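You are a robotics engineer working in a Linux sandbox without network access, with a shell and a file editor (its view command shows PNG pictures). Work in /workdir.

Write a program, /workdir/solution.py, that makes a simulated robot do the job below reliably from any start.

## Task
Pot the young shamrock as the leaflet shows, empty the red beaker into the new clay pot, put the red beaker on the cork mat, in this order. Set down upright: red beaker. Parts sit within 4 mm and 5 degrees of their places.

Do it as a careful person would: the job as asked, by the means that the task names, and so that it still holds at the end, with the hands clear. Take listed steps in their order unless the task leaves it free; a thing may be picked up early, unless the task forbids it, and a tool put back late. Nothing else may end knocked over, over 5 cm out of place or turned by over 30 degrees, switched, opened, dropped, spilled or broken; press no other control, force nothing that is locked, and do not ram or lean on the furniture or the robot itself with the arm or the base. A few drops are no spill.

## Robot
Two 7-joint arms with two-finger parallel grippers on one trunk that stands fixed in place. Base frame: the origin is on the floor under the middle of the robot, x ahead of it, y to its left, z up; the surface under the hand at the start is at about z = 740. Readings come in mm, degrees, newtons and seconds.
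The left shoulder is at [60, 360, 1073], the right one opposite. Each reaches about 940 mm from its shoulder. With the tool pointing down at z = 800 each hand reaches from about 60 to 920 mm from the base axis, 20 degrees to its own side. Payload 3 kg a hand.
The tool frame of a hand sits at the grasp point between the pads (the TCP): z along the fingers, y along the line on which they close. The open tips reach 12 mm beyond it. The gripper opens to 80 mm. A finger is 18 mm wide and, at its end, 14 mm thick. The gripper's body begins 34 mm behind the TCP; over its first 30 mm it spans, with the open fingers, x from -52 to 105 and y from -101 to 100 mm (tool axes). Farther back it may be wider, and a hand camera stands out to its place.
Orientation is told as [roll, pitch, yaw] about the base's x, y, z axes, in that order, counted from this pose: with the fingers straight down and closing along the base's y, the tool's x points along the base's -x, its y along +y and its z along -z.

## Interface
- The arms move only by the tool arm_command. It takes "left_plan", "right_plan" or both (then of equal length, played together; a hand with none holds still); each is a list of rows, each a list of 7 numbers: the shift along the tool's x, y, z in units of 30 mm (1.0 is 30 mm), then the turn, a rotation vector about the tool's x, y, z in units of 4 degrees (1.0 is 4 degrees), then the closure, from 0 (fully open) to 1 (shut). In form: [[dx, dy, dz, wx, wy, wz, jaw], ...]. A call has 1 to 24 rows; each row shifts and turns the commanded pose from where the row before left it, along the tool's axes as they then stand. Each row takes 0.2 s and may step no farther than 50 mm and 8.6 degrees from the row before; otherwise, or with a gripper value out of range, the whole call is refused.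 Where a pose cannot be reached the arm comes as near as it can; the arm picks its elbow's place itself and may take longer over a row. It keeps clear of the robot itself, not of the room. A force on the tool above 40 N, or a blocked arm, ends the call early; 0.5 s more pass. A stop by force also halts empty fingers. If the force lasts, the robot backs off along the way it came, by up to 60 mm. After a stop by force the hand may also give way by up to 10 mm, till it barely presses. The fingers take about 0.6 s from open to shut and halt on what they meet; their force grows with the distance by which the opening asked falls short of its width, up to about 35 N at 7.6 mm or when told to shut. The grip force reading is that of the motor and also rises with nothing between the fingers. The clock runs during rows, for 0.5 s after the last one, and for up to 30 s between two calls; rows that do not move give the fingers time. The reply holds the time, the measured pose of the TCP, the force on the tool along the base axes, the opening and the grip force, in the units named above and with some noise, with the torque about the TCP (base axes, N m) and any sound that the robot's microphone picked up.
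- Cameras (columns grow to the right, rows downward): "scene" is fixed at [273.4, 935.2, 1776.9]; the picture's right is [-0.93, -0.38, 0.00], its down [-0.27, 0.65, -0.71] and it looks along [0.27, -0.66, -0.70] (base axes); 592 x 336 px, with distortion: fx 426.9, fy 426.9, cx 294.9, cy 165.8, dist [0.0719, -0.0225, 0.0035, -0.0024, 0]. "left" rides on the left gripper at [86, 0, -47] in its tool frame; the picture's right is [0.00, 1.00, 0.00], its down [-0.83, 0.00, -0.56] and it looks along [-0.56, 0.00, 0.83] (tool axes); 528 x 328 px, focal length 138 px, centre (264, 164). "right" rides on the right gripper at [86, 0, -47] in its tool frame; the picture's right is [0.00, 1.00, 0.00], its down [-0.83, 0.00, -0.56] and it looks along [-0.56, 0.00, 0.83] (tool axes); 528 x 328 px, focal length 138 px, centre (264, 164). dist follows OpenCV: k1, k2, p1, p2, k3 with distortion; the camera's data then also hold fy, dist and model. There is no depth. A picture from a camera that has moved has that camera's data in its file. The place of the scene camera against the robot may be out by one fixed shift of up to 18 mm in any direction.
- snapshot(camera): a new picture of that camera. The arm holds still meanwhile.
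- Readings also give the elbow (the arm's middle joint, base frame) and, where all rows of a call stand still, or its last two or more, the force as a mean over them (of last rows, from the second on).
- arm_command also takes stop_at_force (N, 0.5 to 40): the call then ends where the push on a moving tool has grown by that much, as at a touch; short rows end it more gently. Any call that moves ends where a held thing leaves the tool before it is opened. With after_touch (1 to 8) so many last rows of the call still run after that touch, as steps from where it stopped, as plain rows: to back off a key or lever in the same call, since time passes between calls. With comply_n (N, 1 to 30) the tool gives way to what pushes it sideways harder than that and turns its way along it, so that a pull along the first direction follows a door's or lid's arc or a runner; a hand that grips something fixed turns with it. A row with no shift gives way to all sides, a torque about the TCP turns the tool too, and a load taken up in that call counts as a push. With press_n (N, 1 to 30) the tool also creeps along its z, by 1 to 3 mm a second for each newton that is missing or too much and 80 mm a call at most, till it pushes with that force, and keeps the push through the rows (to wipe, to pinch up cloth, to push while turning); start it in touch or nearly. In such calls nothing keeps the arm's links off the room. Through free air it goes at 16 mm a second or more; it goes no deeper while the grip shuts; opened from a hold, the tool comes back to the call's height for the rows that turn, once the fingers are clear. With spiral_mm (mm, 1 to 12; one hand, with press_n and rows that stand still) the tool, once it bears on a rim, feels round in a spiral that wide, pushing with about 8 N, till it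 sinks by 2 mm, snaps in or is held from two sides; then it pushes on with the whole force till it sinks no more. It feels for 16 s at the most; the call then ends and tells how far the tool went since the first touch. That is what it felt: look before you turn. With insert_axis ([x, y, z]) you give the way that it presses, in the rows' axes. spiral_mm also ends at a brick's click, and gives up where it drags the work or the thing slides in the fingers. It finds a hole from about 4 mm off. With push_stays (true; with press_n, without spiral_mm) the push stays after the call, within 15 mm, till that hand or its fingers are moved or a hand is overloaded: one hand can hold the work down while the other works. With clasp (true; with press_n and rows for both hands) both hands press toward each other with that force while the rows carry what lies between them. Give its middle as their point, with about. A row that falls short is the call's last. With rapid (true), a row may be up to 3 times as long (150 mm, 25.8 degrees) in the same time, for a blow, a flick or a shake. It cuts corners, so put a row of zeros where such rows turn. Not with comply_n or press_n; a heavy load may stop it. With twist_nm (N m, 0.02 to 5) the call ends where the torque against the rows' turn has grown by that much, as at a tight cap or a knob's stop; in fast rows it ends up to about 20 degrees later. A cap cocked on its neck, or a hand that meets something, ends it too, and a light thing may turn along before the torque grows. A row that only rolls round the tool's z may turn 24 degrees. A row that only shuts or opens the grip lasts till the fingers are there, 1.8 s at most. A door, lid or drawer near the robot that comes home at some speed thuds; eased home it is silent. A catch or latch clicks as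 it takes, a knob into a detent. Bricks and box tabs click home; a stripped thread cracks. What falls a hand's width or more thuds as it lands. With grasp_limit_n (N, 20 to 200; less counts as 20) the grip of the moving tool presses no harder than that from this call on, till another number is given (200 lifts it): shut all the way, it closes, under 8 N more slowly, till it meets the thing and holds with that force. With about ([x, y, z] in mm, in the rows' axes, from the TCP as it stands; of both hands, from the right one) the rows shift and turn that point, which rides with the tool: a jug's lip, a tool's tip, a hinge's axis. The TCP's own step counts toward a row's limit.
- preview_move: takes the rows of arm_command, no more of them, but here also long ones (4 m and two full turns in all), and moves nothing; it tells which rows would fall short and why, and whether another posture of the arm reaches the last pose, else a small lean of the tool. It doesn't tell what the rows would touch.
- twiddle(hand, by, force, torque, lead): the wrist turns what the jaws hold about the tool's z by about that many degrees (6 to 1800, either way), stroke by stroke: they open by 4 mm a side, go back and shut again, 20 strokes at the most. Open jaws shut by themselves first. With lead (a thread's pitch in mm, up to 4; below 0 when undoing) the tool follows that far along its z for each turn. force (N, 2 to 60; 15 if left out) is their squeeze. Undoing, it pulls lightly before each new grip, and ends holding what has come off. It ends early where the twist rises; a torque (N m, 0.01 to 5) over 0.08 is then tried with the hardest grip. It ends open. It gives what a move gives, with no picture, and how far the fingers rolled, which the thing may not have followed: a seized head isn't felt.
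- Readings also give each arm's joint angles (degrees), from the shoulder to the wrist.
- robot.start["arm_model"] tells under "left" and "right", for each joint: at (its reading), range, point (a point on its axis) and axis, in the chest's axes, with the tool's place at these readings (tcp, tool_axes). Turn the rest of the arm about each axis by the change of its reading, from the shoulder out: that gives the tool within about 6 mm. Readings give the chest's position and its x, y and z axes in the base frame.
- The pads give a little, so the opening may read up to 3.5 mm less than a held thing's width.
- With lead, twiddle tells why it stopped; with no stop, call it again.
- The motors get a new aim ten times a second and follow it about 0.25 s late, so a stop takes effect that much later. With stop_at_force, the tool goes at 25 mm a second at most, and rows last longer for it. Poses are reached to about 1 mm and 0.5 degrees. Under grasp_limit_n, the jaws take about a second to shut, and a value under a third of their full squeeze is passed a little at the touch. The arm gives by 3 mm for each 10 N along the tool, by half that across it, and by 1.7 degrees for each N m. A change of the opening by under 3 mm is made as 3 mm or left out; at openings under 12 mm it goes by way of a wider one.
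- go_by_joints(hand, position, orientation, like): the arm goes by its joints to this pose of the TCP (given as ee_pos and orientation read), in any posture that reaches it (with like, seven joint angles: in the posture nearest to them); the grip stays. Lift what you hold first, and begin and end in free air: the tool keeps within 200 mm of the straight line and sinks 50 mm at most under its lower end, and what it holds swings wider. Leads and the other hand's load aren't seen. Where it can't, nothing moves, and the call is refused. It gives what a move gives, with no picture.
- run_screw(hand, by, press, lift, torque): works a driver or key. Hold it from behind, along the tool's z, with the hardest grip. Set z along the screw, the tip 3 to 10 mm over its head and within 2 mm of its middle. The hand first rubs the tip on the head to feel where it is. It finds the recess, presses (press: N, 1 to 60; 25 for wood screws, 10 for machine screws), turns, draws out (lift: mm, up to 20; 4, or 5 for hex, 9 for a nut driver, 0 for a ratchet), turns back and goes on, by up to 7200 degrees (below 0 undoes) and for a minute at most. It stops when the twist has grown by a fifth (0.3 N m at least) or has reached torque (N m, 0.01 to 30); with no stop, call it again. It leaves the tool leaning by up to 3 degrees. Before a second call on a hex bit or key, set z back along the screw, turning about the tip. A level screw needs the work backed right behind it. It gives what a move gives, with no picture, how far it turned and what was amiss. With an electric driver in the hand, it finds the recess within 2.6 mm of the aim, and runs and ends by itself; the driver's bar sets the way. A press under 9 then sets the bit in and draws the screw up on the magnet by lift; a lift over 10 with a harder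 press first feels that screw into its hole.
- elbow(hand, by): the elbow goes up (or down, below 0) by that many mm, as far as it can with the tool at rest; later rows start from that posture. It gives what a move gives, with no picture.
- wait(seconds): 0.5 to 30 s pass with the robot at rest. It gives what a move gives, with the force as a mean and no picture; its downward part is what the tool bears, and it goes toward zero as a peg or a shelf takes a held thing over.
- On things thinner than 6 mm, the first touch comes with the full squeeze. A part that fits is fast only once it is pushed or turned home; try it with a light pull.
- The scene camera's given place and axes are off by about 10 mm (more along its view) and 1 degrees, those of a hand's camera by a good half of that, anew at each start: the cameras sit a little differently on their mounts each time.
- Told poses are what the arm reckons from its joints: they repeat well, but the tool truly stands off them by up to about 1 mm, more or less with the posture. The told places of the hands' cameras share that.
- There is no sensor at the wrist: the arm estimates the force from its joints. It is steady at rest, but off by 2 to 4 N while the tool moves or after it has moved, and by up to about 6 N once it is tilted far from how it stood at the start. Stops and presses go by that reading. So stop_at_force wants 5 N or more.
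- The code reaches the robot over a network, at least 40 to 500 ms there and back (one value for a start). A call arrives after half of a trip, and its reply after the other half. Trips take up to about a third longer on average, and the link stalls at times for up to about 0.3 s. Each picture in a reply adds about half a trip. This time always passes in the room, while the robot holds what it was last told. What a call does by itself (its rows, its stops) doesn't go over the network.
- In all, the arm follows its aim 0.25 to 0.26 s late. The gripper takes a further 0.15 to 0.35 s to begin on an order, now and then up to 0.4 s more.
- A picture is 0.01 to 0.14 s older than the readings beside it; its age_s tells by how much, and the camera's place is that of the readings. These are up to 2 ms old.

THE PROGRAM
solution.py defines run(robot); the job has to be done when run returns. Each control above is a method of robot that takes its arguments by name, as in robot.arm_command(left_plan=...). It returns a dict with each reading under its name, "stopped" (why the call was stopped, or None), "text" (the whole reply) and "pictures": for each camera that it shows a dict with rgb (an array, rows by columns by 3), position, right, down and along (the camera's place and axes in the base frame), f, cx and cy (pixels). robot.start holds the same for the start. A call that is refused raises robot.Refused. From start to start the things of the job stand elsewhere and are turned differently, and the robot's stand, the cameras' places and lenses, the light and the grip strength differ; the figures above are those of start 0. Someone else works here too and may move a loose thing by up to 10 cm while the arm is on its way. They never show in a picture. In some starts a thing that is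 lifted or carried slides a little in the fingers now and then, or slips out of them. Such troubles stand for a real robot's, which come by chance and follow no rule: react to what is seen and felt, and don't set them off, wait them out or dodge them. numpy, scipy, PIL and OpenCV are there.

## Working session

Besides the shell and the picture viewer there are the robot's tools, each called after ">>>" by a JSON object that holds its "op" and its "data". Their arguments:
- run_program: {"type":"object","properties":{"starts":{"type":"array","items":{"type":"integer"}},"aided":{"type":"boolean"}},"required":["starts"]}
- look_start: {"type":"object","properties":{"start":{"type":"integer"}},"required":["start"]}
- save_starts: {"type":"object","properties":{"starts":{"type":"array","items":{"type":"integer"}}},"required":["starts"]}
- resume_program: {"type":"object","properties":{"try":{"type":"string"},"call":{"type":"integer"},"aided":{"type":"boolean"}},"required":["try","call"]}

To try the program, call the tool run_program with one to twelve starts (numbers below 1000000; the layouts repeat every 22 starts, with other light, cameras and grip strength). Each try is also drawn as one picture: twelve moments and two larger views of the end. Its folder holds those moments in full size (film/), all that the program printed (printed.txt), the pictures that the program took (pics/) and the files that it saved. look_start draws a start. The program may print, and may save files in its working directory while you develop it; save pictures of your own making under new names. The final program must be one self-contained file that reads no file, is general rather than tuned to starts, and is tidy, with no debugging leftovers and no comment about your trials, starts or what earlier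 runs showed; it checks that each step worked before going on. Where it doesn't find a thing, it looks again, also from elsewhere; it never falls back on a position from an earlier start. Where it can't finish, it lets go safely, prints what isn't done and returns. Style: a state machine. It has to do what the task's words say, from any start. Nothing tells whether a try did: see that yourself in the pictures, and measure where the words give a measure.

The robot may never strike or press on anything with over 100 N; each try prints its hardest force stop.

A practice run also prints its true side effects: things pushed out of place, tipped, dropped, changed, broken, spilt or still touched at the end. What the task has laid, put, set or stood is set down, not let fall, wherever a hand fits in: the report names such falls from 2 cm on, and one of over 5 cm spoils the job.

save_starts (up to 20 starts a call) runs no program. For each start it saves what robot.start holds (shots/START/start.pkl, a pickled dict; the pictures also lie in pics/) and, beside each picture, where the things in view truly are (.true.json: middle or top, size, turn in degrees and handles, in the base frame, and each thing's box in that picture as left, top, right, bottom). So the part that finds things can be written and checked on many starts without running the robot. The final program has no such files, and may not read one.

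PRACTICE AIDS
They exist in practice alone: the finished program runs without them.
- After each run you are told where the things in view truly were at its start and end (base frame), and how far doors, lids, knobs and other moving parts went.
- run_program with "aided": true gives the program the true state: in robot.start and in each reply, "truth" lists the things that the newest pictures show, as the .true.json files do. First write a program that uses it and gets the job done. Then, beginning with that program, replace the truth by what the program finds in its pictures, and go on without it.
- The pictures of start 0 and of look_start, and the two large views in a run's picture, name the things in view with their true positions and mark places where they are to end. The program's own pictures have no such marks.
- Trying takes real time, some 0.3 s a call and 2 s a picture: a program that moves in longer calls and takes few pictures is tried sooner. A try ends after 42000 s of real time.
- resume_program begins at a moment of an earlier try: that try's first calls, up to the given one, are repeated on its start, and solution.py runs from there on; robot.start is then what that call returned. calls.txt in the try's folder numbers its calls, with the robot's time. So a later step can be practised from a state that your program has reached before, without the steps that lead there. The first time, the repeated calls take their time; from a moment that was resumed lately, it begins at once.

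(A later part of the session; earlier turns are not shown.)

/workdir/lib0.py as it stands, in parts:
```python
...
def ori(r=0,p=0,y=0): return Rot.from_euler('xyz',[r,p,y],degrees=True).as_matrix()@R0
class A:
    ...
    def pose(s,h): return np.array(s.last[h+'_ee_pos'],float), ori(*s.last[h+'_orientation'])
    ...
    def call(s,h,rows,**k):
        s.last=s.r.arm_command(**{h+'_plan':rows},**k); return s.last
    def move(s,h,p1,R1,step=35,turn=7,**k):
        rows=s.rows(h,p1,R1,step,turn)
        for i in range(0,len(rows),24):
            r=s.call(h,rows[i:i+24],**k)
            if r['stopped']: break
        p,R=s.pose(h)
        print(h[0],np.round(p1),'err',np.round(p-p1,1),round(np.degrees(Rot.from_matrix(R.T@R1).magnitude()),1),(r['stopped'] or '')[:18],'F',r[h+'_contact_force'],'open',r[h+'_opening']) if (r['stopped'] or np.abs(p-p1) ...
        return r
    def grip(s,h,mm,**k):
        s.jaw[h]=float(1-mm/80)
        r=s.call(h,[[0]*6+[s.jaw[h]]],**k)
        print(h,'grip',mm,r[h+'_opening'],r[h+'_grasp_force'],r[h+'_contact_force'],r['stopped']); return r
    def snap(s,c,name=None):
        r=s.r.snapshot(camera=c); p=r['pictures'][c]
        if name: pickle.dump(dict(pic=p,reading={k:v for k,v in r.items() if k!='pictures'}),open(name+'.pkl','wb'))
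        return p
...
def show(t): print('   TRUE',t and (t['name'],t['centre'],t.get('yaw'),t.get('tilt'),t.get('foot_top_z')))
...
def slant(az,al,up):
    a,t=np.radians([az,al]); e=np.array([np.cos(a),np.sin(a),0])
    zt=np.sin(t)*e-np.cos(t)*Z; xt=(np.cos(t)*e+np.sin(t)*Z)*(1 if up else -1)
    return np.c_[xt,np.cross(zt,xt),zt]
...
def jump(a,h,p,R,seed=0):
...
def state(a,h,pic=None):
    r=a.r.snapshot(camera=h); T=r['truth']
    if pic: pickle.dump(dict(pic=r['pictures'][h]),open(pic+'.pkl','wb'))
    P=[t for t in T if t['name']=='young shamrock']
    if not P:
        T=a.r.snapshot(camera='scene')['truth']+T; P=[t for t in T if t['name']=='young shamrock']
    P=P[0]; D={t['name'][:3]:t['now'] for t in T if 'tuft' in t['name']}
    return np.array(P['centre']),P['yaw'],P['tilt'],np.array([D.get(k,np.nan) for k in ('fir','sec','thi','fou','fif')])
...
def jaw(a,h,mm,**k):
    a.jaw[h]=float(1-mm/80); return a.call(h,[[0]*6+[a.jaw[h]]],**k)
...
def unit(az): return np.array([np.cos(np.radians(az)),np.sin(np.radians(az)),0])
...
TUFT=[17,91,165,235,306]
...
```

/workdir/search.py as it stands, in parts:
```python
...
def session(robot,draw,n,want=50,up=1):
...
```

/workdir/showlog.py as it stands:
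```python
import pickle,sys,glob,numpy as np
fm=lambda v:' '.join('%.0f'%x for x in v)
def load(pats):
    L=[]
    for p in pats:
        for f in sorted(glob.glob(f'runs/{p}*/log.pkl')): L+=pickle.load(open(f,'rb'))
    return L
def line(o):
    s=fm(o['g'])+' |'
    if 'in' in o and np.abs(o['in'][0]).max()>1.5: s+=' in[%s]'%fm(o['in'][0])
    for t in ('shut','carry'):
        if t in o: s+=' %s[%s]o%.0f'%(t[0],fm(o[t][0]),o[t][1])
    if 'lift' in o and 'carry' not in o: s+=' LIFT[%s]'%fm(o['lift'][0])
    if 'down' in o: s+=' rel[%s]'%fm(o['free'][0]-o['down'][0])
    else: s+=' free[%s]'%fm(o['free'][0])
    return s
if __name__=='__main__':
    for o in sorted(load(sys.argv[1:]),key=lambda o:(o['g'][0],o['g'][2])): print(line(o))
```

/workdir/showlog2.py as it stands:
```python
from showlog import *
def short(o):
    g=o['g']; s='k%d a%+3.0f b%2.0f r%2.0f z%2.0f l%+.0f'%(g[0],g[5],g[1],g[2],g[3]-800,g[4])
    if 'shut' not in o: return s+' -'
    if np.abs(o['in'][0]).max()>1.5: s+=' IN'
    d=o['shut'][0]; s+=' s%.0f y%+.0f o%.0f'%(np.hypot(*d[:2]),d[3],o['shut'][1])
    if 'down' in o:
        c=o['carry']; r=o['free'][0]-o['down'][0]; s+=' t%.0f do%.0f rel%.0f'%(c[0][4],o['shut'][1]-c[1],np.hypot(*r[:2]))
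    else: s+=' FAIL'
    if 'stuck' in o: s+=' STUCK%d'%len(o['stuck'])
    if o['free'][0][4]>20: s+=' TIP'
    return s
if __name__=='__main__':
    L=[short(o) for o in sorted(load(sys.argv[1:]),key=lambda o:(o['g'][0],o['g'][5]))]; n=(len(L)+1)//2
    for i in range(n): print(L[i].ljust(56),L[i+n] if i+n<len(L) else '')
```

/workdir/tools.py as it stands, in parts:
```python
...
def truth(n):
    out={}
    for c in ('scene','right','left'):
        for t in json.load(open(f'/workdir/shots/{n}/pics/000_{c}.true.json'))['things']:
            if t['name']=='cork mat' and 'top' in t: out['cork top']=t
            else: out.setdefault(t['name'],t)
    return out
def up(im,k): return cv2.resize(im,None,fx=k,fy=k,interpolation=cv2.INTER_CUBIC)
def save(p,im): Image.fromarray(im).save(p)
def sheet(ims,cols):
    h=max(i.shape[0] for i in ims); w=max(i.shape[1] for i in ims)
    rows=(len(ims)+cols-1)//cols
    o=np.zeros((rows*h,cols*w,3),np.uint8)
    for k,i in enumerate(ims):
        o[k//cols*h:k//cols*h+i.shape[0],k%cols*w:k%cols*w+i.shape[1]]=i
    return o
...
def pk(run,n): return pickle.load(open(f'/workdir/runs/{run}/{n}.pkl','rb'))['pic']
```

```bash
cd /workdir; python3 - <<'EOF'
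from showlog import *
for o in load(['024']):
    if len(o.get('stuck',[]))>=3 and o['free'][0][4]<20:
        print(fm(o['g']),' | '.join('%s %s tf %s'%(t,fm(o[t][0]),fm(o[t][2])) for t in ('shut','open','free') if t in o), ' >>',fm(o['stuck'][-1][1]))
EOF
python3 - <<'EOF'
import sys; sys.path.insert(0,'/workdir')
from tools import *
for n in range(22):
    T=truth(n); s=T['wooden pot stand']; y=np.radians(s['yaw']); rc=np.array(s['centre'][:2])+16*np.array([-np.sin(y),np.cos(y)])
    f=lambda c:'%3.0f/%4.0f'%(np.hypot(c[0]-60,c[1]+360),np.hypot(c[0]-60,c[1]-360))
    print(n,'rec',f(rc),'yaw%5.0f'%s['yaw'],*[k[:5]+' '+f(T[k]['centre']) if k in T else k[:5]+' ?' for k in ('glazed saucer','new clay pot','drainage disc','coir disc','young shamrock','yellow name label','red beaker','cork mat')])
EOF
```

```text
4 15 8 852 0 7 shut -1 -2 0 1 0 tf -17 -0 5 -16 1 | open -11 -22 3 -1 7 tf -1 -0 2 -10 0 | free -5 -3 0 -9 0 tf -0 0 1 1 0  >> -0 0 1 -2 0
0 19 10 852 0 -14 shut -3 8 1 -15 4 tf -4 -16 0 -21 -15 | open 1 29 1 -17 3 tf -4 -16 0 -0 -15 | free -4 31 0 -30 0 tf -0 -1 1 -0 0  >> -0 -18 5 -0 0
0 25 14 850 0 5 shut -4 9 1 -3 3 tf -1 -23 0 0 -9 | open -10 38 1 -8 3 tf -4 -11 -0 0 0 | free -8 35 0 -13 0 tf -0 -1 0 0 0  >> -0 -10 1 0 0
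0 30 14 848 0 18 shut 0 -3 0 -2 1 tf -0 -4 0 -0 -20 | open -0 33 2 -26 5 tf 0 -10 0 0 0 | free 2 33 0 -26 0 tf 1 -1 0 0 -0  >> 3 -7 0 0 -0
4 26 13 846 0 25 shut -2 -0 0 -3 1 tf -9 -1 0 -8 -6 | open -23 -47 7 3 21 tf -0 2 0 -10 -1 | free -40 -55 0 -30 0 tf 0 -0 -0 -0 0  >> 0 1 10 -26 -0
4 24 9 849 0 23 shut -0 -1 1 -8 2 tf -10 -1 -0 -18 2 | open 1 -21 1 -8 4 tf 0 0 -0 -17 2 | free 2 -14 0 -7 0 tf 0 0 0 -1 1  >> 0 0 0 -6 1
0 21 10 850 0 13 shut 4 7 1 12 3 tf 2 -21 -12 -0 -11 | open 2 39 1 -3 3 tf -1 -8 -1 -0 0 | free 53 30 0 11 0 tf 1 -1 -0 -0 0  >> 2 -1 -0 -0 0
0 rec 809/ 867 yaw -110 glaze 784/ 608 new c 914/ 782 drain 1028/ 784 coir  977/ 559 young 684/ 917 yello 578/ 775 red b 819/1059 cork  599/ 958
1 rec 828/ 876 yaw  -97 glaze 710/ 588 new c 949/ 782 drain 842/ 536 coir  1004/ 720 young 757/ 945 yello 588/ 816 red b 782/1055 cork  592/ 932
2 rec 832/ 789 yaw    7 glaze 862/ 574 new c 1094/ 798 drain 972/ 520 coir  1070/ 647 young 774/ 903 yello 631/ 711 red b 724/1042 cork  598/ 844
3 rec 794/ 775 yaw  -89 glaze 856/ 586 new c 998/ 800 drain 1078/ 727 coir  969/ 560 young 613/ 992 yello 618/ 751 red b 720/ 869 cork  ?
4 rec 752/ 704 yaw  -63 glaze 864/ 598 new c 1096/ 795 drain 955/ 529 coir  1013/ 659 young 687/ 961 yello 605/ 752 red b 753/ 895 cork  534/ 838
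5 rec 830/ 895 yaw -103 glaze 809/ 557 new c 958/ 709 drain 915/ 531 coir  1058/ 688 young 667/ 668 yello 588/ 775 red b 804/1050 cork  593/ 940
6 rec 746/ 874 yaw  170 glaze 710/ 570 new c 905/ 798 drain 596/ 687 coir  1037/ 742 young 793/1032 yello 541/ 813 red b 723/1098 cork  551/ 953
7 rec 837/ 820 yaw  -84 glaze 1036/ 700 new c 891/ 688 drain 707/ 606 coir  1019/ 571 young 807/ 934 yello 615/ 720 red b 604/ 968 cork  549/ 778
8 rec 665/ 740 yaw  -92 glaze 1032/ 797 new c 788/ 600 drain 863/ 797 coir  865/ 885 young 872/ 973 yello 557/ 831 red b 653/ 893 cork  ?
9 rec 670/ 643 yaw   -2 glaze 803/ 578 new c 961/ 781 drain 963/ 656 coir  1089/ 824 young 816/ 740 yello 589/ 754 red b 692/ 961 cork  ?
10 rec 801/ 883 yaw -161 glaze 829/ 563 new c 987/ 760 drain 925/ 540 coir  1120/ 786 young 722/ 991 yello 649/ 738 red b 571/ 663 cork  ?
11 rec 828/ 879 yaw  -80 glaze 758/ 603 new c 931/ 800 drain 930/ 588 coir  891/ 493 young 717/ 966 yello 591/ 767 red b 720/1043 cork  578/ 930
12 rec 765/ 733 yaw   70 glaze 916/ 627 new c 1024/ 794 drain 966/ 541 coir  1102/ 688 young 753/ 922 yello 653/ 808 red b 711/ 985 cork  ?
13 rec 784/ 927 yaw  -81 glaze 730/ 618 new c 863/ 833 drain 870/ 599 coir  1037/ 812 young 702/1011 yello 551/ 847 red b 803/1171 cork  ?
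14 rec 787/ 828 yaw  -84 glaze 764/ 584 new c 906/ 778 drain 885/ 552 coir  1026/ 776 young 779/ 945 yello 642/ 860 red b 741/1006 cork  583/ 952
15 rec 814/ 888 yaw -110 glaze 757/ 578 new c 922/ 798 drain 973/ 696 coir  937/ 571 young 744/1005 yello 590/ 745 red b 703/1035 cork  591/ 942
16 rec 781/ 887 yaw  -96 glaze 765/ 604 new c 896/ 821 drain 861/ 541 coir  1006/ 798 young 580/ 770 yello 584/ 880 red b 805/1035 cork  ?
17 rec 799/ 820 yaw  -91 glaze 832/ 603 new c 1050/ 808 drain 1011/ 592 coir  880/ 743 young 790/ 921 yello 593/ 786 red b 615/ 638 cork  670/ 952
18 rec 772/ 984 yaw -133 glaze 734/ 630 new c 890/ 834 drain 1052/ 714 coir  844/ 582 young 513/ 798 yello 591/ 838 red b 593/ 693 cork  545/ 912
19 rec 815/ 773 yaw   -2 glaze 829/ 526 new c 974/ 747 drain 971/ 518 coir  1161/ 861 young 826/1014 yello 628/ 702 red b 711/ 894 cork  ?
20 rec 790/ 775 yaw  105 glaze 827/ 584 new c 999/ 788 drain 918/ 509 coir  984/ 637 young 795/ 921 yello 608/ 764 red b 670/ 888 cork  550/ 870
21 rec 776/ 839 yaw  -89 glaze 789/ 631 new c 957/ 796 drain 845/ 536 coir  1120/ 845 young 720/ 993 yello 588/ 812 red b 695/ 907 cork  ?
```

```bash
cd /workdir; python3 - <<'EOF'
from showlog import *
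for o in sorted(load(['023','024']),key=lambda o:(o['g'][0],o['g'][3])):
    g=o['g']
    if g[5]<-6 and 'shut' in o: print(fm(g),'|',fm(o['shut'][0]),'o%.0f'%o['shut'][1],'tf',fm(o['shut'][2]),'' if 'down' in o else 'FAIL')
EOF
```

```text
0 28 14 843 0 -8 | -1 0 0 3 1 o35 tf -0 -17 -0 0 -33 
0 17 11 843 0 -18 | -0 2 0 -3 1 o40 tf -3 -17 0 -0 -28 
0 18 7 844 0 -24 | 0 5 1 -19 2 o37 tf -7 -17 0 -19 -26 
0 29 13 846 0 -18 | -1 2 0 -15 0 o35 tf -1 -15 0 -1 -30 
0 25 13 849 0 -11 | -2 6 1 -6 2 o35 tf -7 -15 0 0 -26 
0 28 9 850 0 -20 | -1 3 0 -9 1 o37 tf -7 -16 -0 -20 -28 
0 18 12 851 0 -15 | -2 10 2 -13 5 o35 tf -5 -15 -0 1 -16 
0 26 7 851 0 -18 | -5 11 2 -10 5 o42 tf -11 -17 0 -12 -15 FAIL
0 28 9 851 0 -12 | 0 13 2 0 5 o40 tf -0 -25 0 -8 -12 FAIL
0 19 10 852 0 -14 | -3 8 1 -15 4 o35 tf -4 -16 0 -21 -15 
1 18 12 842 0 -24 | 2 -5 0 -4 1 o32 tf -45 1 -21 -0 0 
1 16 14 846 0 -7 | -1 4 1 13 1 o46 tf -16 -4 -21 0 0 FAIL
1 16 11 848 0 -13 | -1 4 0 5 0 o45 tf -17 -0 -19 0 -0 FAIL
1 12 7 848 0 -16 | 2 2 0 -1 0 o42 tf -18 -0 -17 -0 -19 
1 17 8 850 0 -22 | 5 4 0 -6 1 o41 tf -17 -6 -17 -0 -19 
1 18 11 850 0 -11 | -1 3 0 4 1 o42 tf -18 -1 -17 0 3 
1 19 12 852 0 -25 | 3 7 0 -10 1 o41 tf -15 -7 -16 -0 -19 FAIL
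2 14 10 844 0 -21 | -1 2 0 5 1 o43 tf -13 -29 -5 -15 0 FAIL
2 23 14 844 0 -10 | 0 1 1 12 3 o45 tf 6 -24 -3 -17 0 
2 11 13 846 0 -22 | -1 2 0 4 1 o42 tf -14 -29 -5 -15 -0 FAIL
2 12 11 846 0 -7 | -0 -1 0 0 2 o36 tf -1 -22 1 -14 -0 
2 26 12 847 0 -12 | -1 1 1 1 1 o40 tf 0 -21 -2 -14 0 
2 11 12 851 0 -24 | -3 -2 0 -10 0 o36 tf -23 -26 -2 -9 0 
3 18 8 842 0 -9 | 3 -14 0 1 1 o37 tf 0 1 -43 2 -8 
3 27 7 844 0 -11 | 6 -8 0 1 0 o38 tf 0 -21 -34 -0 -17 
3 23 11 845 0 -14 | 1 1 0 -5 0 o38 tf -0 -0 -27 -1 -24 
3 17 12 846 0 -14 | -1 1 1 -1 2 o38 tf 0 0 -29 -1 -20 
3 11 12 846 0 -13 | 1 -2 0 0 0 o37 tf -0 -0 -30 -0 -19 
3 19 9 847 0 -16 | 1 4 0 -2 0 o49 tf 0 -2 -18 -2 -21 FAIL
3 10 8 847 0 -20 | 6 -3 0 -12 1 o39 tf 0 -16 -28 -1 -22 
3 15 14 848 0 -15 | 1 -2 0 0 0 o36 tf -0 -0 -30 -1 -17 
3 23 7 849 0 -18 | 11 -8 0 -10 0 o31 tf -0 -31 -36 6 -10 
3 16 12 852 0 -21 | 8 -4 0 -20 1 o31 tf -0 -30 -33 3 -11 
4 23 9 844 0 -10 | 11 -8 1 -12 3 o40 tf -12 0 -27 -41 11 
4 19 7 848 0 -10 | 4 5 0 -5 0 o36 tf -26 0 -15 -17 3 
4 19 14 849 0 -17 | 2 11 0 -9 0 o34 tf -26 -0 -11 -17 13 
4 16 12 849 0 -12 | 4 9 0 -5 0 o34 tf -26 0 -12 -17 11 
4 24 14 850 0 -12 | 0 7 2 -5 5 o35 tf -20 -0 8 -20 -6 
4 14 13 851 0 -11 | -0 7 0 -9 0 o31 tf -23 0 1 -14 6 
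4 19 10 851 0 -22 | 3 13 0 -19 1 o35 tf -28 0 -11 -12 5 
4 25 9 851 0 -16 | 2 10 1 -15 3 o36 tf -24 -0 -18 -15 -6 
4 15 9 851 0 -7 | 3 9 0 -9 0 o33 tf -27 0 -12 -11 4 
```

```bash
cd /workdir; cat lib0.py search.py > solution.py; cat >> solution.py <<'EOF'
K0=[None]
REG={0:[(15,32),(11,16),(842,846),(-3,1),(-18,-2)],3:[(8,26),(11.5,16),(844,848),(-1,3),(-20,-8)],4:[(12,26),(11,16),(846,850),(-11,-6),(-18,-6)],
     2:[(15,30),(9,14),(848,853),(0,4),(-10,2)],1:[(15,25),(7,12),(850,853),(-4,0),(-14,0)]}
def draw(rng,i,yaw):
    if K0[0] is None: K0[0]=rng.integers(7)
    k=[0,0,1,2,3,3,4][(K0[0]+i//7)%7]
    return np.array([k]+[rng.uniform(*r) for r in REG[k]])
def run(robot): session(robot,draw,98)
EOF
```

```text
(no output)
```

>>> {"op": "run_program", "data": {"starts": [48,70], "aided": true}}

```text
start 48: the program ran to its end; ended at 103 s after 73 calls; force stops 0; side effects: rp leaves1 is still touched; rp leaves3 is still touched; rp leaves5 is still touched; picture: runs/025_start48/film.png
truly, at the start (base frame, mm): wooden pot stand middle [677.0, 42.0, 750.0], turned -63.0 degrees; yellow name label middle [623.0, -138.0, 769.0], turned -99.0 degrees; glazed saucer middle [651.0, 270.0, 753.0], turned -168.0 degrees; new clay pot middle [854.0, 396.0, 783.0], turned 87.0 degrees; drainage disc middle [583.0, 439.0, 746.0], turned -116.0 degrees; coir disc middle [717.0, 411.0, 747.0], turned 50.0 degrees; young shamrock middle [745.0, -314.0, 763.0], turned 125.0 degrees; red beaker middle [787.0, -162.0, 810.0], turned 85.0 degrees; cork mat top [589.0, -290.0, 745.0], turned -87.0 degrees; first young leaf tuft middle [722.0, -296.0, 830.0], turned to 0.0 degrees (shut -45.0, open 60.0); second young leaf tuft middle [723.0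, -330.0, 834.0], turned to 0.0 degrees (shut -45.0, open 60.0); fifth young leaf tuft middle [754.0, -288.0, 834.0], turned to 0.0 degrees (shut -45.0, open 60.0); cork mat middle [589.0, -290.0, 743.0], turned -87.0 degrees; little label block middle [623.0, -138.0, 750.0], turned -99.0 degrees; third young leaf tuft middle [754.0, -338.0, 838.0], turned to 0.0 degrees (shut -45.0, open 60.0); fourth young leaf tuft middle [772.0, -314.0, 836.0], turned to 0.0 degrees (shut -45.0, open 60.0)
truly, at the end (base frame, mm): wooden pot stand middle [677.0, 42.0, 750.0], turned -63.0 degrees; yellow name label middle [623.0, -138.0, 769.0], turned -99.0 degrees; glazed saucer middle [651.0, 270.0, 753.0], turned -168.0 degrees; new clay pot middle [854.0, 396.0, 783.0], turned 87.0 degrees; drainage disc middle [583.0, 439.0, 746.0], turned -116.0 degrees; coir disc middle [717.0, 411.0, 747.0], turned 50.0 degrees; young shamrock middle [566.0, -436.0, 925.0], turned 169.0 degrees; red beaker middle [787.0, -162.0, 810.0], turned 85.0 degrees; cork mat top [589.0, -290.0, 745.0], turned -87.0 degrees; third young leaf tuft middle [586.0, -453.0, 999.0], turned to -10.6 degrees (shut -45.0, open 60.0); second young leaf tuft middle [566.0, -472.0, 992.0], turned to 0.7 degrees (shut -45.0, open 60.0); first young leaf tuft middle [557.0, -446.0, 996.0], turned to -19.1 degrees (shut -45.0, open 60.0); fourth young leaf tuft middle [591.0, -427.0, 997.0], turned to 0.1 degrees (shut -45.0, open 60.0); fifth young leaf tuft middle [561.0, -420.0, 999.0], turned to -0.5 degrees (shut -45.0, open 60.0); cork mat middle [589.0, -290.0, 743.0], turned -87.0 degrees; little label block middle [623.0, -138.0, 750.0], turned -99.0 degrees
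truly, parts that move: first young leaf tuft turns from -45 (shut) to 60 (open) degrees: 0 at the start, -30.5 to 0 on the way, -19.1 at the end; second young leaf tuft turns from -45 (shut) to 60 (open) degrees: 0 at the start, -0.4 to 3.8 on the way, 0.7 at the end; fifth young leaf tuft turns from -45 (shut) to 60 (open) degrees: 0 at the start, -1.1 to 8.5 on the way, -0.5 at the end; third young leaf tuft turns from -45 (shut) to 60 (open) degrees: 0 at the start, -16.3 to 0 on the way, -10.6 at the end; fourth young leaf tuft turns from -45 (shut) to 60 (open) degrees: 0 at the start, -0.1 to 0.1 on the way, 0.1 at the end
trials 6 real s 66

start 70: the program ran to its end; ended at 1339 s after 1006 calls; force stops 2, the hardest at 43 N; side effects: none; picture: runs/025_start70/film.png
truly, at the start (base frame, mm): wooden pot stand middle [677.0, 42.0, 750.0], turned -63.0 degrees; yellow name label middle [623.0, -138.0, 769.0], turned -99.0 degrees; glazed saucer middle [651.0, 270.0, 753.0], turned -168.0 degrees; new clay pot middle [854.0, 396.0, 783.0], turned 87.0 degrees; drainage disc middle [583.0, 439.0, 746.0], turned -116.0 degrees; coir disc middle [717.0, 411.0, 747.0], turned 50.0 degrees; young shamrock middle [745.0, -314.0, 763.0], turned 125.0 degrees; red beaker middle [787.0, -162.0, 810.0], turned 85.0 degrees; cork mat top [589.0, -290.0, 745.0], turned -87.0 degrees; first young leaf tuft middle [722.0, -296.0, 830.0], turned to 0.0 degrees (shut -45.0, open 60.0); second young leaf tuft middle [723.0, -330.0, 834.0], turned to 0.0 degrees (shut -45.0, open 60.0); fifth young leaf tuft middle [754.0, -288.0, 834.0], turned to 0.0 degrees (shut -45.0, open 60.0); third young leaf tuft middle [754.0, -338.0, 838.0],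 turned to 0.0 degrees (shut -45.0, open 60.0); fourth young leaf tuft middle [772.0, -314.0, 836.0], turned to 0.0 degrees (shut -45.0, open 60.0)
truly, at the end (base frame, mm): wooden pot stand middle [677.0, 42.0, 750.0], turned -63.0 degrees; yellow name label middle [623.0, -138.0, 769.0], turned -99.0 degrees; glazed saucer middle [651.0, 270.0, 753.0], turned -168.0 degrees; new clay pot middle [854.0, 396.0, 783.0], turned 87.0 degrees; drainage disc middle [583.0, 439.0, 746.0], turned -116.0 degrees; coir disc middle [717.0, 411.0, 747.0], turned 50.0 degrees; young shamrock middle [641.0, -462.0, 763.0], turned -17.0 degrees; red beaker middle [787.0, -162.0, 810.0], turned 85.0 degrees; cork mat top [589.0, -290.0, 745.0], turned -87.0 degrees; fourth young leaf tuft middle [620.0, -478.0, 836.0], turned to -0.0 degrees (shut -45.0, open 60.0); fifth young leaf tuft middle [650.0, -487.0, 835.0], turned to -0.6 degrees (shut -45.0, open 60.0); third young leaf tuft middle [620.0, -448.0, 839.0], turned to -0.7 degrees (shut -45.0, open 60.0); second young leaf tuft middle [649.0, -435.0, 834.0], turned to 0.7 degrees (shut -45.0, open 60.0); first young leaf tuft middle [671.0, -462.0, 830.0], turned to -0.0 degrees (shut -45.0, open 60.0); cork mat middle [589.0, -290.0, 743.0], turned -87.0 degrees; little label block middle [623.0, -138.0, 750.0], turned -99.0 degrees
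truly, parts that move: first young leaf tuft turns from -45 (shut) to 60 (open) degrees: 0 at the start, -30.6 to 18.8 on the way, -0 at the end; second young leaf tuft turns from -45 (shut) to 60 (open) degrees: 0 at the start, -22.2 to 3.4 on the way, 0.7 at the end; fifth young leaf tuft turns from -45 (shut) to 60 (open) degrees: 0 at the start, -38.8 to 10.7 on the way, -0.6 at the end; third young leaf tuft turns from -45 (shut) to 60 (open) degrees: 0 at the start, -39.2 to 10.5 on the way, -0.7 at the end; fourth young leaf tuft turns from -45 (shut) to 60 (open) degrees: 0 at the start, -36 to 14.6 on the way, -0 at the end
trials 98 real s 908
```

```bash
cd /workdir; python3 showlog2.py 025
```

```text
k0 a-18 b24 r14 z43 l-0 s1 y-7 o35 t0 do0 rel0           k2 a -7 b16 r12 z52 l+2 s1 y-1 o35 t0 do0 rel14 STUCK4
k0 a-16 b17 r11 z42 l-1 s0 y+0 o40 t1 do0 rel0           k2 a -3 b28 r13 z52 l+2 s2 y+1 o35 t0 do0 rel0
k0 a-16 b25 r14 z42 l-3 s2 y-5 o35 t0 do0 rel1           k2 a -3 b20 r10 z51 l+4 s3 y-3 o34 t3 do0 rel1
k0 a-16 b31 r14 z43 l-3 s4 y+0 o32 t2 do0 rel1           k2 a -3 b22 r10 z52 l+2 s4 y-1 o34 t3 do0 rel1
k0 a-16 b23 r14 z44 l-1 s4 y-11 o36 t3 do2 rel1          k2 a -3 b28 r10 z50 l+2 s4 y+3 o35 t1 do0 rel0
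k0 a-15 b19 r12 z45 l-1 s3 y-8 o37 t0 do0 rel1           k2 a -0 b22 r11 z51 l+0 s4 y-1 o34 t2 do0 rel1
k0 a-14 b17 r15 z44 l-0 s5 y-9 o37 t0 do0 rel1           k2 a +1 b30 r13 z49 l+2 s1 y+2 o34 t2 do0 rel2
k0 a-13 b19 r15 z44 l-2 s2 y-6 o32 t13 do4 rel3          k2 a +1 b27 r13 z53 l+2 s2 y-1 o33 t2 do0 rel0
k0 a-13 b15 r13 z43 l-2 s2 y-3 o33 t0 do0 rel2           k2 a +1 b20 r13 z50 l+3 s2 y+3 o34 t2 do0 rel2
k0 a-13 b24 r14 z45 l-3 s2 y-5 o35 t3 do0 rel0           k2 a +2 b21 r13 z52 l+2 s1 y-7 o30 t2 do0 rel1
k0 a-13 b28 r14 z46 l-0 s5 y-8 o37 t0 do0 rel0           k3 a-20 b16 r13 z46 l+1 IN s4 y-6 o38 t1 do0 rel0
k0 a-12 b25 r15 z45 l-1 s5 y-6 o36 t2 do0 rel1           k3 a-18 b11 r13 z47 l+3 IN s4 y-4 o38 t2 do0 rel1
k0 a-12 b19 r16 z46 l+1 s5 y-10 o35 t1 do0 rel1          k3 a-18 b21 r14 z46 l+0 s1 y+6 o36 t1 do0 rel2
k0 a-12 b27 r16 z43 l-1 s3 y-6 o33 t3 do1 rel1           k3 a-17 b11 r13 z44 l+3 IN s6 y-7 o39 t2 do0 rel1
k0 a-10 b19 r14 z43 l-1 s1 y-7 o35 t8 do6 rel2           k3 a-16 b 8 r16 z46 l+3 IN s4 y+1 o37 t1 do0 rel1
k0 a-10 b22 r11 z44 l-1 s1 y-4 o37 t0 do0 rel1           k3 a-16 b12 r16 z46 l+0 s5 y-3 o38 t2 do0 rel1
k0 a-10 b17 r16 z45 l-0 s5 y-1 o34 t5 do2 rel1           k3 a-16 b21 r16 z46 l+2 s0 y+1 o36 t9 do3 rel7
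k0 a -9 b18 r15 z45 l-0 s3 y-5 o35 t3 do0 rel1           k3 a-16 b11 r15 z47 l+1 IN s4 y+3 o37 t3 do0 rel1
k0 a -9 b21 r11 z45 l+0 s1 y-3 o37 t0 do0 rel2           k3 a-14 b 9 r14 z47 l-0 s1 y+0 o38 t0 do0 rel1
k0 a -7 b20 r15 z44 l-3 s1 y-6 o35 t1 do0 rel1           k3 a-14 b23 r14 z48 l+3 s3 y+0 o36 t7 do4 rel1
k0 a -7 b25 r14 z45 l-0 s4 y-4 o35 t3 do0 rel0           k3 a-13 b11 r13 z44 l-0 s1 y-4 o39 t1 do0 rel1
k0 a -6 b20 r15 z44 l-0 s3 y+3 o32 t6 do1 rel1           k3 a-13 b11 r12 z46 l-0 s3 y+0 o37 t1 do0 rel6
k0 a -6 b31 r15 z44 l-3 s3 y+2 o31 t7 do2 rel1           k3 a-13 b20 r14 z44 l+0 s2 y-1 o38 t0 do0 rel1
k0 a -6 b23 r13 z46 l-0 s4 y-3 o35 t2 do0 rel1           k3 a-13 b23 r15 z46 l-0 s5 y+0 o35 t20 do8 rel9
k0 a -5 b22 r15 z44 l-3 s3 y+7 o30 t6 do0 rel1           k3 a-13 b15 r13 z46 l+0 s1 y+0 o38 t1 do0 rel2
k0 a -4 b21 r15 z45 l-1 s3 y+5 o30 t7 do2 rel7           k3 a-12 b11 r13 z45 l+3 IN s5 y+2 o42 t14 do7 rel7
k0 a -4 b25 r12 z44 l-2 s0 y-3 o35 t2 do0 rel1           k3 a-12 b14 r12 z46 l+2 s2 y-1 o36 FAIL STUCK2
k0 a -3 b17 r12 z45 l-3 s3 y+0 o35 t1 do0 rel1           k3 a-12 b15 r14 z45 l+0 s3 y-1 o38 t0 do0 rel1
k1 a-13 b24 r 7 z52 l-1 s4 y+0 o34 t2 do1 rel1           k3 a-12 b 8 r12 z44 l-0 s1 y+1 o38 t0 do0 rel2
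k1 a-13 b25 r11 z51 l-1 s1 y+8 o37 FAIL STUCK1           k3 a-11 b24 r13 z45 l+1 s3 y-3 o37 t2 do0 rel1
k1 a-12 b21 r 9 z51 l-0 s3 y+1 o32 t3 do0 rel1           k3 a-11 b24 r13 z45 l-1 s4 y-4 o37 t15 do5 rel5
k1 a-11 b24 r11 z52 l-4 s5 y+7 o36 t2 do1 rel4           k3 a-11 b18 r16 z45 l+2 s4 y+3 o36 t1 do0 rel1
k1 a-10 b18 r 9 z51 l-3 s1 y+5 o41 t1 do0 rel1           k3 a-11 b21 r12 z47 l+2 s4 y-5 o36 t10 do4 rel1
k1 a -8 b15 r 9 z52 l-2 s8 y+7 o39 FAIL                  k3 a-11 b12 r14 z44 l-0 s2 y+1 o39 t0 do0 rel3
k1 a -6 b25 r 7 z52 l-4 s9 y+11 o34 FAIL STUCK4          k3 a-10 b12 r12 z44 l+2 s4 y+1 o42 t0 do0 rel0
k1 a -5 b15 r10 z52 l-2 s9 y+10 o38 t8 do8 rel6          k3 a -9 b10 r13 z46 l+1 s3 y+4 o38 t2 do0 rel1
k1 a -5 b19 r 8 z51 l-4 IN s3 y+8 o42 t2 do0 rel1        k3 a -9 b12 r15 z47 l+1 s7 y-2 o33 t14 do7 rel5 STUCK1
k1 a -5 b22 r11 z53 l-2 -                                k3 a -8 b26 r15 z47 l+3 s2 y+4 o35 FAIL STUCK1
k1 a -3 b20 r10 z51 l-3 IN s9 y+10 o41 FAIL              k4 a-17 b17 r14 z50 l-7 s4 y-23 o35 t8 do3 rel1
k1 a -3 b20 r11 z52 l-3 s8 y+4 o36 t8 do9 rel27 STUCK4   k4 a-15 b26 r14 z46 l-9 s7 y+1 o36 t6 do1 rel2
k1 a -2 b23 r 8 z53 l-3 s9 y+3 o38 t12 do10 rel6         k4 a-14 b13 r14 z49 l-6 s3 y-4 o36 t3 do1 rel4
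k1 a -2 b23 r 9 z52 l-3 s11 y+18 o35 t15 do9 rel22 STUCK4 k4 a-14 b14 r15 z46 l-8 s4 y-2 o38 t3 do1 rel1
k1 a -2 b16 r10 z52 l-4 IN s4 y+12 o41 t1 do0 rel0       k4 a-13 b15 r14 z49 l-7 s4 y+2 o34 t3 do0 rel1
k1 a -2 b18 r 8 z50 l-2 IN s6 y+10 o42 t1 do0 rel0       k4 a-13 b16 r12 z46 l-9 s8 y+1 o36 t3 do0 rel1
k1 a -2 b24 r 9 z53 l-1 s8 y+4 o38 FAIL STUCK1           k4 a-12 b14 r13 z48 l-11 IN s7 y+1 o35 t5 do0 rel1
k1 a -2 b25 r11 z51 l-1 s9 y+17 o33 t15 do9 rel9         k4 a-12 b20 r12 z47 l-10 IN s10 y+4 o36 t3 do0 rel0
k1 a -1 b20 r 9 z50 l-0 IN s4 y+12 o42 t0 do0 rel0       k4 a-11 b13 r14 z46 l-7 s5 y+1 o38 t3 do1 rel1
k1 a -1 b22 r11 z52 l-3 s9 y+13 o36 FAIL STUCK1          k4 a-11 b22 r15 z47 l-11 IN s9 y+2 o34 t8 do4 rel4
k2 a-10 b22 r14 z50 l+1 s1 y-5 o36 t2 do2 rel0           k4 a -8 b14 r13 z46 l-9 IN s7 y+9 o35 t5 do0 rel9 STUCK3
k2 a -9 b15 r 9 z51 l+1 s1 y-5 o35 t0 do0 rel4           k4 a -8 b22 r14 z49 l-11 IN s8 y+5 o35 t7 do0 rel5
k2 a -9 b30 r14 z49 l+0 s2 y+1 o36 t1 do1 rel1           k4 a -7 b17 r13 z48 l-10 IN s10 y+7 o36 t4 do0 rel9 STUCK1
k2 a -8 b17 r10 z51 l+3 s1 y-4 o34 t3 do0 rel1           k4 a -7 b25 r15 z49 l-10 IN s7 y+5 o37 t5 do0 rel3
```

```bash
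cd /workdir
cat >> lib0.py <<'EOF'
def TT(a,name):
    for t in a.last['truth']:
        if t['name']==name and 'centre' in t: return t
def see(a,cam='scene'):
    r=a.r.snapshot(camera=cam); return {t['name']:t for t in r['truth'] if 'centre' in t}
def arc(a,h,c0,c1,p0,R0_,ang,n,**k):
    # carry: turn about the vertical through c by ang while c goes c0->c1
    rows=[]; p,R=a.pose(h)
    for i in range(1,n+1):
        T=Rot.from_rotvec(Z*np.radians(ang*i/n)).as_matrix(); q=c0+(c1-c0)*i/n+T@(p0-c0); S=T@R0_
        rows.append([float(x) for x in list(R.T@(q-p)/30)+list(np.degrees(Rot.from_matrix(R.T@S).as_rotvec())/4)+[a.jaw[h]]]); p,R=q,S
    for i in range(0,n,24): a.call(h,rows[i:i+24],**k)
    print('arc err',np.round(a.pose(h)[0]-p,1)); return p,R
EOF
cat lib0.py > solution.py; cat >> solution.py <<'EOF'
def run(robot):
    a=A(robot); h='right'
    print(a.pose('left')[0],a.pose('right')[0],a.last['right_joint angles'])
    p,R=a.pose('left'); a.move('left',[p[0],p[1],1000],R); a.move('left',[520,380,1050],R)
    a.move(h,[700,-200,1050],ori()); T=see(a,h); T.update(see(a))
    for t in T.values(): show(t)
    P=T['young shamrock']; c=np.array(P['centre']); az=P['yaw']+17
    R=slant(az+180-11,24,0); p=np.array([c[0],c[1],844])+13*unit(az)-1.5*unit(az+90)
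    jump(a,h,p-R[:,2]*40+40*Z,R); a.move(h,p-R[:,2]*40,R); a.snap(h,'pre'); a.move(h,p,R,step=12); a.grip(h,0,grasp_limit_n=20); a.snap(h,'held')
    a.move(h,p+15*Z,R,step=8); a.move(h,p+170*Z,R); a.snap(h,'up'); print(state(a,h))
    c1=state(a,h)[0]; pot=np.array(T['new clay pot']['centre']); tgt=np.array([pot[0],pot[1],c1[2]])
    p,R=arc(a,h,c1,tgt,a.pose(h)[0],R,60,20); print(state(a,h,'over'))
    dz=state(a,h)[0][2]-807
    a.move(h,p-(dz-15)*Z,R,step=25); print(state(a,h,'low')); a.move(h,p-(dz-.3)*Z,R,step=4); print(state(a,h,'down'))
    a.grip(h,50); a.grip(h,80); print(state(a,h,'open')); p,R=a.pose(h); a.move(h,p-R[:,2]*50,R,step=15); print(state(a,h,'free'))
    a.move(h,p-R[:,2]*50+60*Z,R); 
    for t in see(a,h).values(): show(t)
EOF
```

```text
(no output)
```

>>> {"op": "resume_program", "data": {"try": "runs/007_start4", "call": 96, "aided": true}}

```text
start 4: the program ran to its end; ended at 130 s after 30 calls; force stops 0; side effects: none; picture: runs/026_start4/film.png
truly, at the start (base frame, mm): wooden pot stand middle [677.0, 42.0, 750.0], turned -63.0 degrees; yellow name label middle [623.0, -138.0, 769.0], turned -99.0 degrees; glazed saucer middle [651.0, 270.0, 753.0], turned -168.0 degrees; new clay pot middle [854.0, 396.0, 783.0], turned 87.0 degrees; drainage disc middle [583.0, 439.0, 746.0], turned -116.0 degrees; coir disc middle [717.0, 411.0, 747.0], turned 50.0 degrees; young shamrock middle [745.0, -314.0, 763.0], turned 125.0 degrees; red beaker middle [787.0, -162.0, 810.0], turned 85.0 degrees; cork mat top [589.0, -290.0, 745.0], turned -87.0 degrees; first young leaf tuft middle [722.0, -296.0, 830.0], turned to 0.0 degrees (shut -45.0, open 60.0); second young leaf tuft middle [723.0, -330.0,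 834.0], turned to 0.0 degrees (shut -45.0, open 60.0); fifth young leaf tuft middle [754.0, -288.0, 834.0], turned to 0.0 degrees (shut -45.0, open 60.0); third young leaf tuft middle [754.0, -338.0, 838.0], turned to 0.0 degrees (shut -45.0, open 60.0); fourth young leaf tuft middle [772.0, -314.0, 836.0], turned to 0.0 degrees (shut -45.0, open 60.0); little label block middle [623.0, -138.0, 750.0], turned -99.0 degrees; cork mat middle [589.0, -290.0, 743.0], turned -87.0 degrees
truly, at the end (base frame, mm): wooden pot stand middle [677.0, 45.0, 750.0], turned -63.0 degrees; yellow name label middle [623.0, -138.0, 769.0], turned -99.0 degrees; glazed saucer middle [690.0, 52.0, 760.0], turned -169.0 degrees; new clay pot middle [692.0, 52.0, 795.0], turned 48.0 degrees; drainage disc middle [694.0, 53.0, 765.0], turned 154.0 degrees; coir disc middle [691.0, 50.0, 777.0], turned -41.0 degrees; young shamrock middle [693.0, 50.0, 807.0], turned -178.0 degrees; red beaker middle [787.0, -162.0, 810.0], turned 85.0 degrees; cork mat top [589.0, -290.0, 745.0], turned -87.0 degrees; fifth young leaf tuft middle [677.0, 71.0, 878.0], turned to -0.6 degrees (shut -45.0, open 60.0); first young leaf tuft middle [666.0, 41.0, 874.0], turned to -0.7 degrees (shut -45.0, open 60.0); second young leaf tuft middle [694.0, 23.0, 878.0], turned to -0.6 degrees (shut -45.0, open 60.0); third young leaf tuft middle [718.0, 43.0, 882.0], turned to -0.0 degrees (shut -45.0, open 60.0); fourth young leaf tuft middle [708.0, 72.0, 880.0], turned to 0.0 degrees (shut -45.0, open 60.0); little label block middle [623.0, -138.0, 750.0], turned -99.0 degrees; cork mat middle [589.0, -290.0, 743.0], turned -87.0 degrees
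truly, parts that move: first young leaf tuft turns from -45 (shut) to 60 (open) degrees: 0 at the start, -2.6 to 0 on the way, -0.7 at the end; second young leaf tuft turns from -45 (shut) to 60 (open) degrees: 0 at the start, -17.3 to 0 on the way, -0.6 at the end; fifth young leaf tuft turns from -45 (shut) to 60 (open) degrees: 0 at the start, -30.6 to 0 on the way, -0.6 at the end; third young leaf tuft turns from -45 (shut) to 60 (open) degrees: 0 at the start, 0 to 0 on the way, -0 at the end; fourth young leaf tuft turns from -45 (shut) to 60 (open) degrees: 0 at the start, 0 to 0 on the way, 0 at the end
.0, 51.0, 777.0], -41.0, 0, [771.0, 784.0])
   TRUE ('young shamrock', [745.0, -314.0, 763.0], 125.0, 0, [740.0, 786.0])
   TRUE ('red beaker', [787.0, -162.0, 810.0], 85.0, 0, [740.0, 880.0])
   TRUE ('fifth young leaf tuft', [754.0, -288.0, 834.0], None, None, None)
   TRUE ('first young leaf tuft', [722.0, -296.0, 830.0], None, None, None)
   TRUE ('second young leaf tuft', [723.0, -330.0, 834.0], None, None, None)
   TRUE ('fourth young leaf tuft', [772.0, -314.0, 836.0], None, None, None)
   TRUE ('third young leaf tuft', [754.0, -338.0, 838.0], None, None, None)
   TRUE ('little label block', [623.0, -138.0, 750.0], -99.0, 0, [740.0, 761.0])
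   TRUE ('cork mat', [589.0, -290.0, 743.0], -87.0, 0, [740.0, 746.0])
right grip 0 36.7 20.0 [-0.3, -0.2, 0.7] None
(array([ 744., -314.,  933.]), 122.0, 0, array([ -2.6, -17.3,  -0. ,   0. , -29.8]))
arc err [-0.1  1.1  0.2]
(array([692.,  52., 933.]), -177.0, 0, array([ -2.3, -17.1,  -0. ,   0. , -30.5]))
(array([693.,  50., 822.]), -177.0, 1, array([ -2.3, -17.1,  -0. ,   0. , -30.6]))
(array([693.,  50., 807.]), -177.0, 1, array([ -2.3, -17.1,  -0. ,   0. , -30.6]))
right grip 50 50.2 0.2 [-1.3, -2.1, 0.9] None
right grip 80 79.9 0.1 [-1.1, -2.1, 0.8] None
(array([693.,  50., 807.]), -178.0, 0, array([-0.7, -0.6, -0. ,  0. , -0.6]))
(array([693.,  50., 807.]), -178.0, 0, array([-0.7, -0.6, -0. ,  0. , -0.6]))
   TRUE ('wooden pot stand', [677.0, 45.0, 750.0], -63.0, 0, [740.0, 761.0])
   TRUE ('yellow name label', [623.0, -138.0, 769.0], -99.0, 0, [747.0, 791.0])
   TRUE ('glazed saucer', [690.0, 52.0, 760.0], -169.0, 0, [746.0, 773.0])
   TRUE ('new clay pot', [692.0, 52.0, 795.0], 48.0, 0, [752.0, 838.0])
   TRUE ('drainage disc', [694.0, 53.0, 765.0], 154.0, 0, [759.0, 771.0])
   TRUE ('coir disc', [691.0, 50.0, 777.0], -41.0, 0, [771.0, 784.0])
   TRUE ('young shamrock', [693.0, 50.0, 807.0], -178.0, 0, [784.0, 830.0])
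   TRUE ('red beaker', [787.0, -162.0, 810.0], 85.0, 0, [740.0, 880.0])
   TRUE ('fifth young leaf tuft', [677.0, 71.0, 878.0], None, None, None)
   TRUE ('first young leaf tuft', [666.0, 41.0, 874.0], None, None, None)
   TRUE ('second young leaf tuft', [694.0, 23.0, 878.0], None, None, None)
   TRUE ('third young leaf tuft', [718.0, 43.0, 882.0], None, None, None)
   TRUE ('fourth young leaf tuft', [708.0, 72.0, 880.0], None, None, None)
   TRUE ('little label block', [623.0, -138.0, 750.0], -99.0, 0, [740.0, 761.0])
   TRUE ('cork mat', [589.0, -290.0, 743.0], -87.0, 0, [740.0, 746.0])
```

```bash
cd /workdir; tail -2 runs/026_start4/calls.txt; python3 -c "
from tools import *
ims=[up(np.clip((pk('026_start4',n)['rgb']/255.)**.7*255,0,255).astype(np.uint8)[:300,114:414],2)[::-1,::-1] for n in ('pre','held','up','over','down','free')]
save('tmp/a.png',sheet(ims,3))"
```

```text
125 129.9 s arm_command
126 130.0 s snapshot
```

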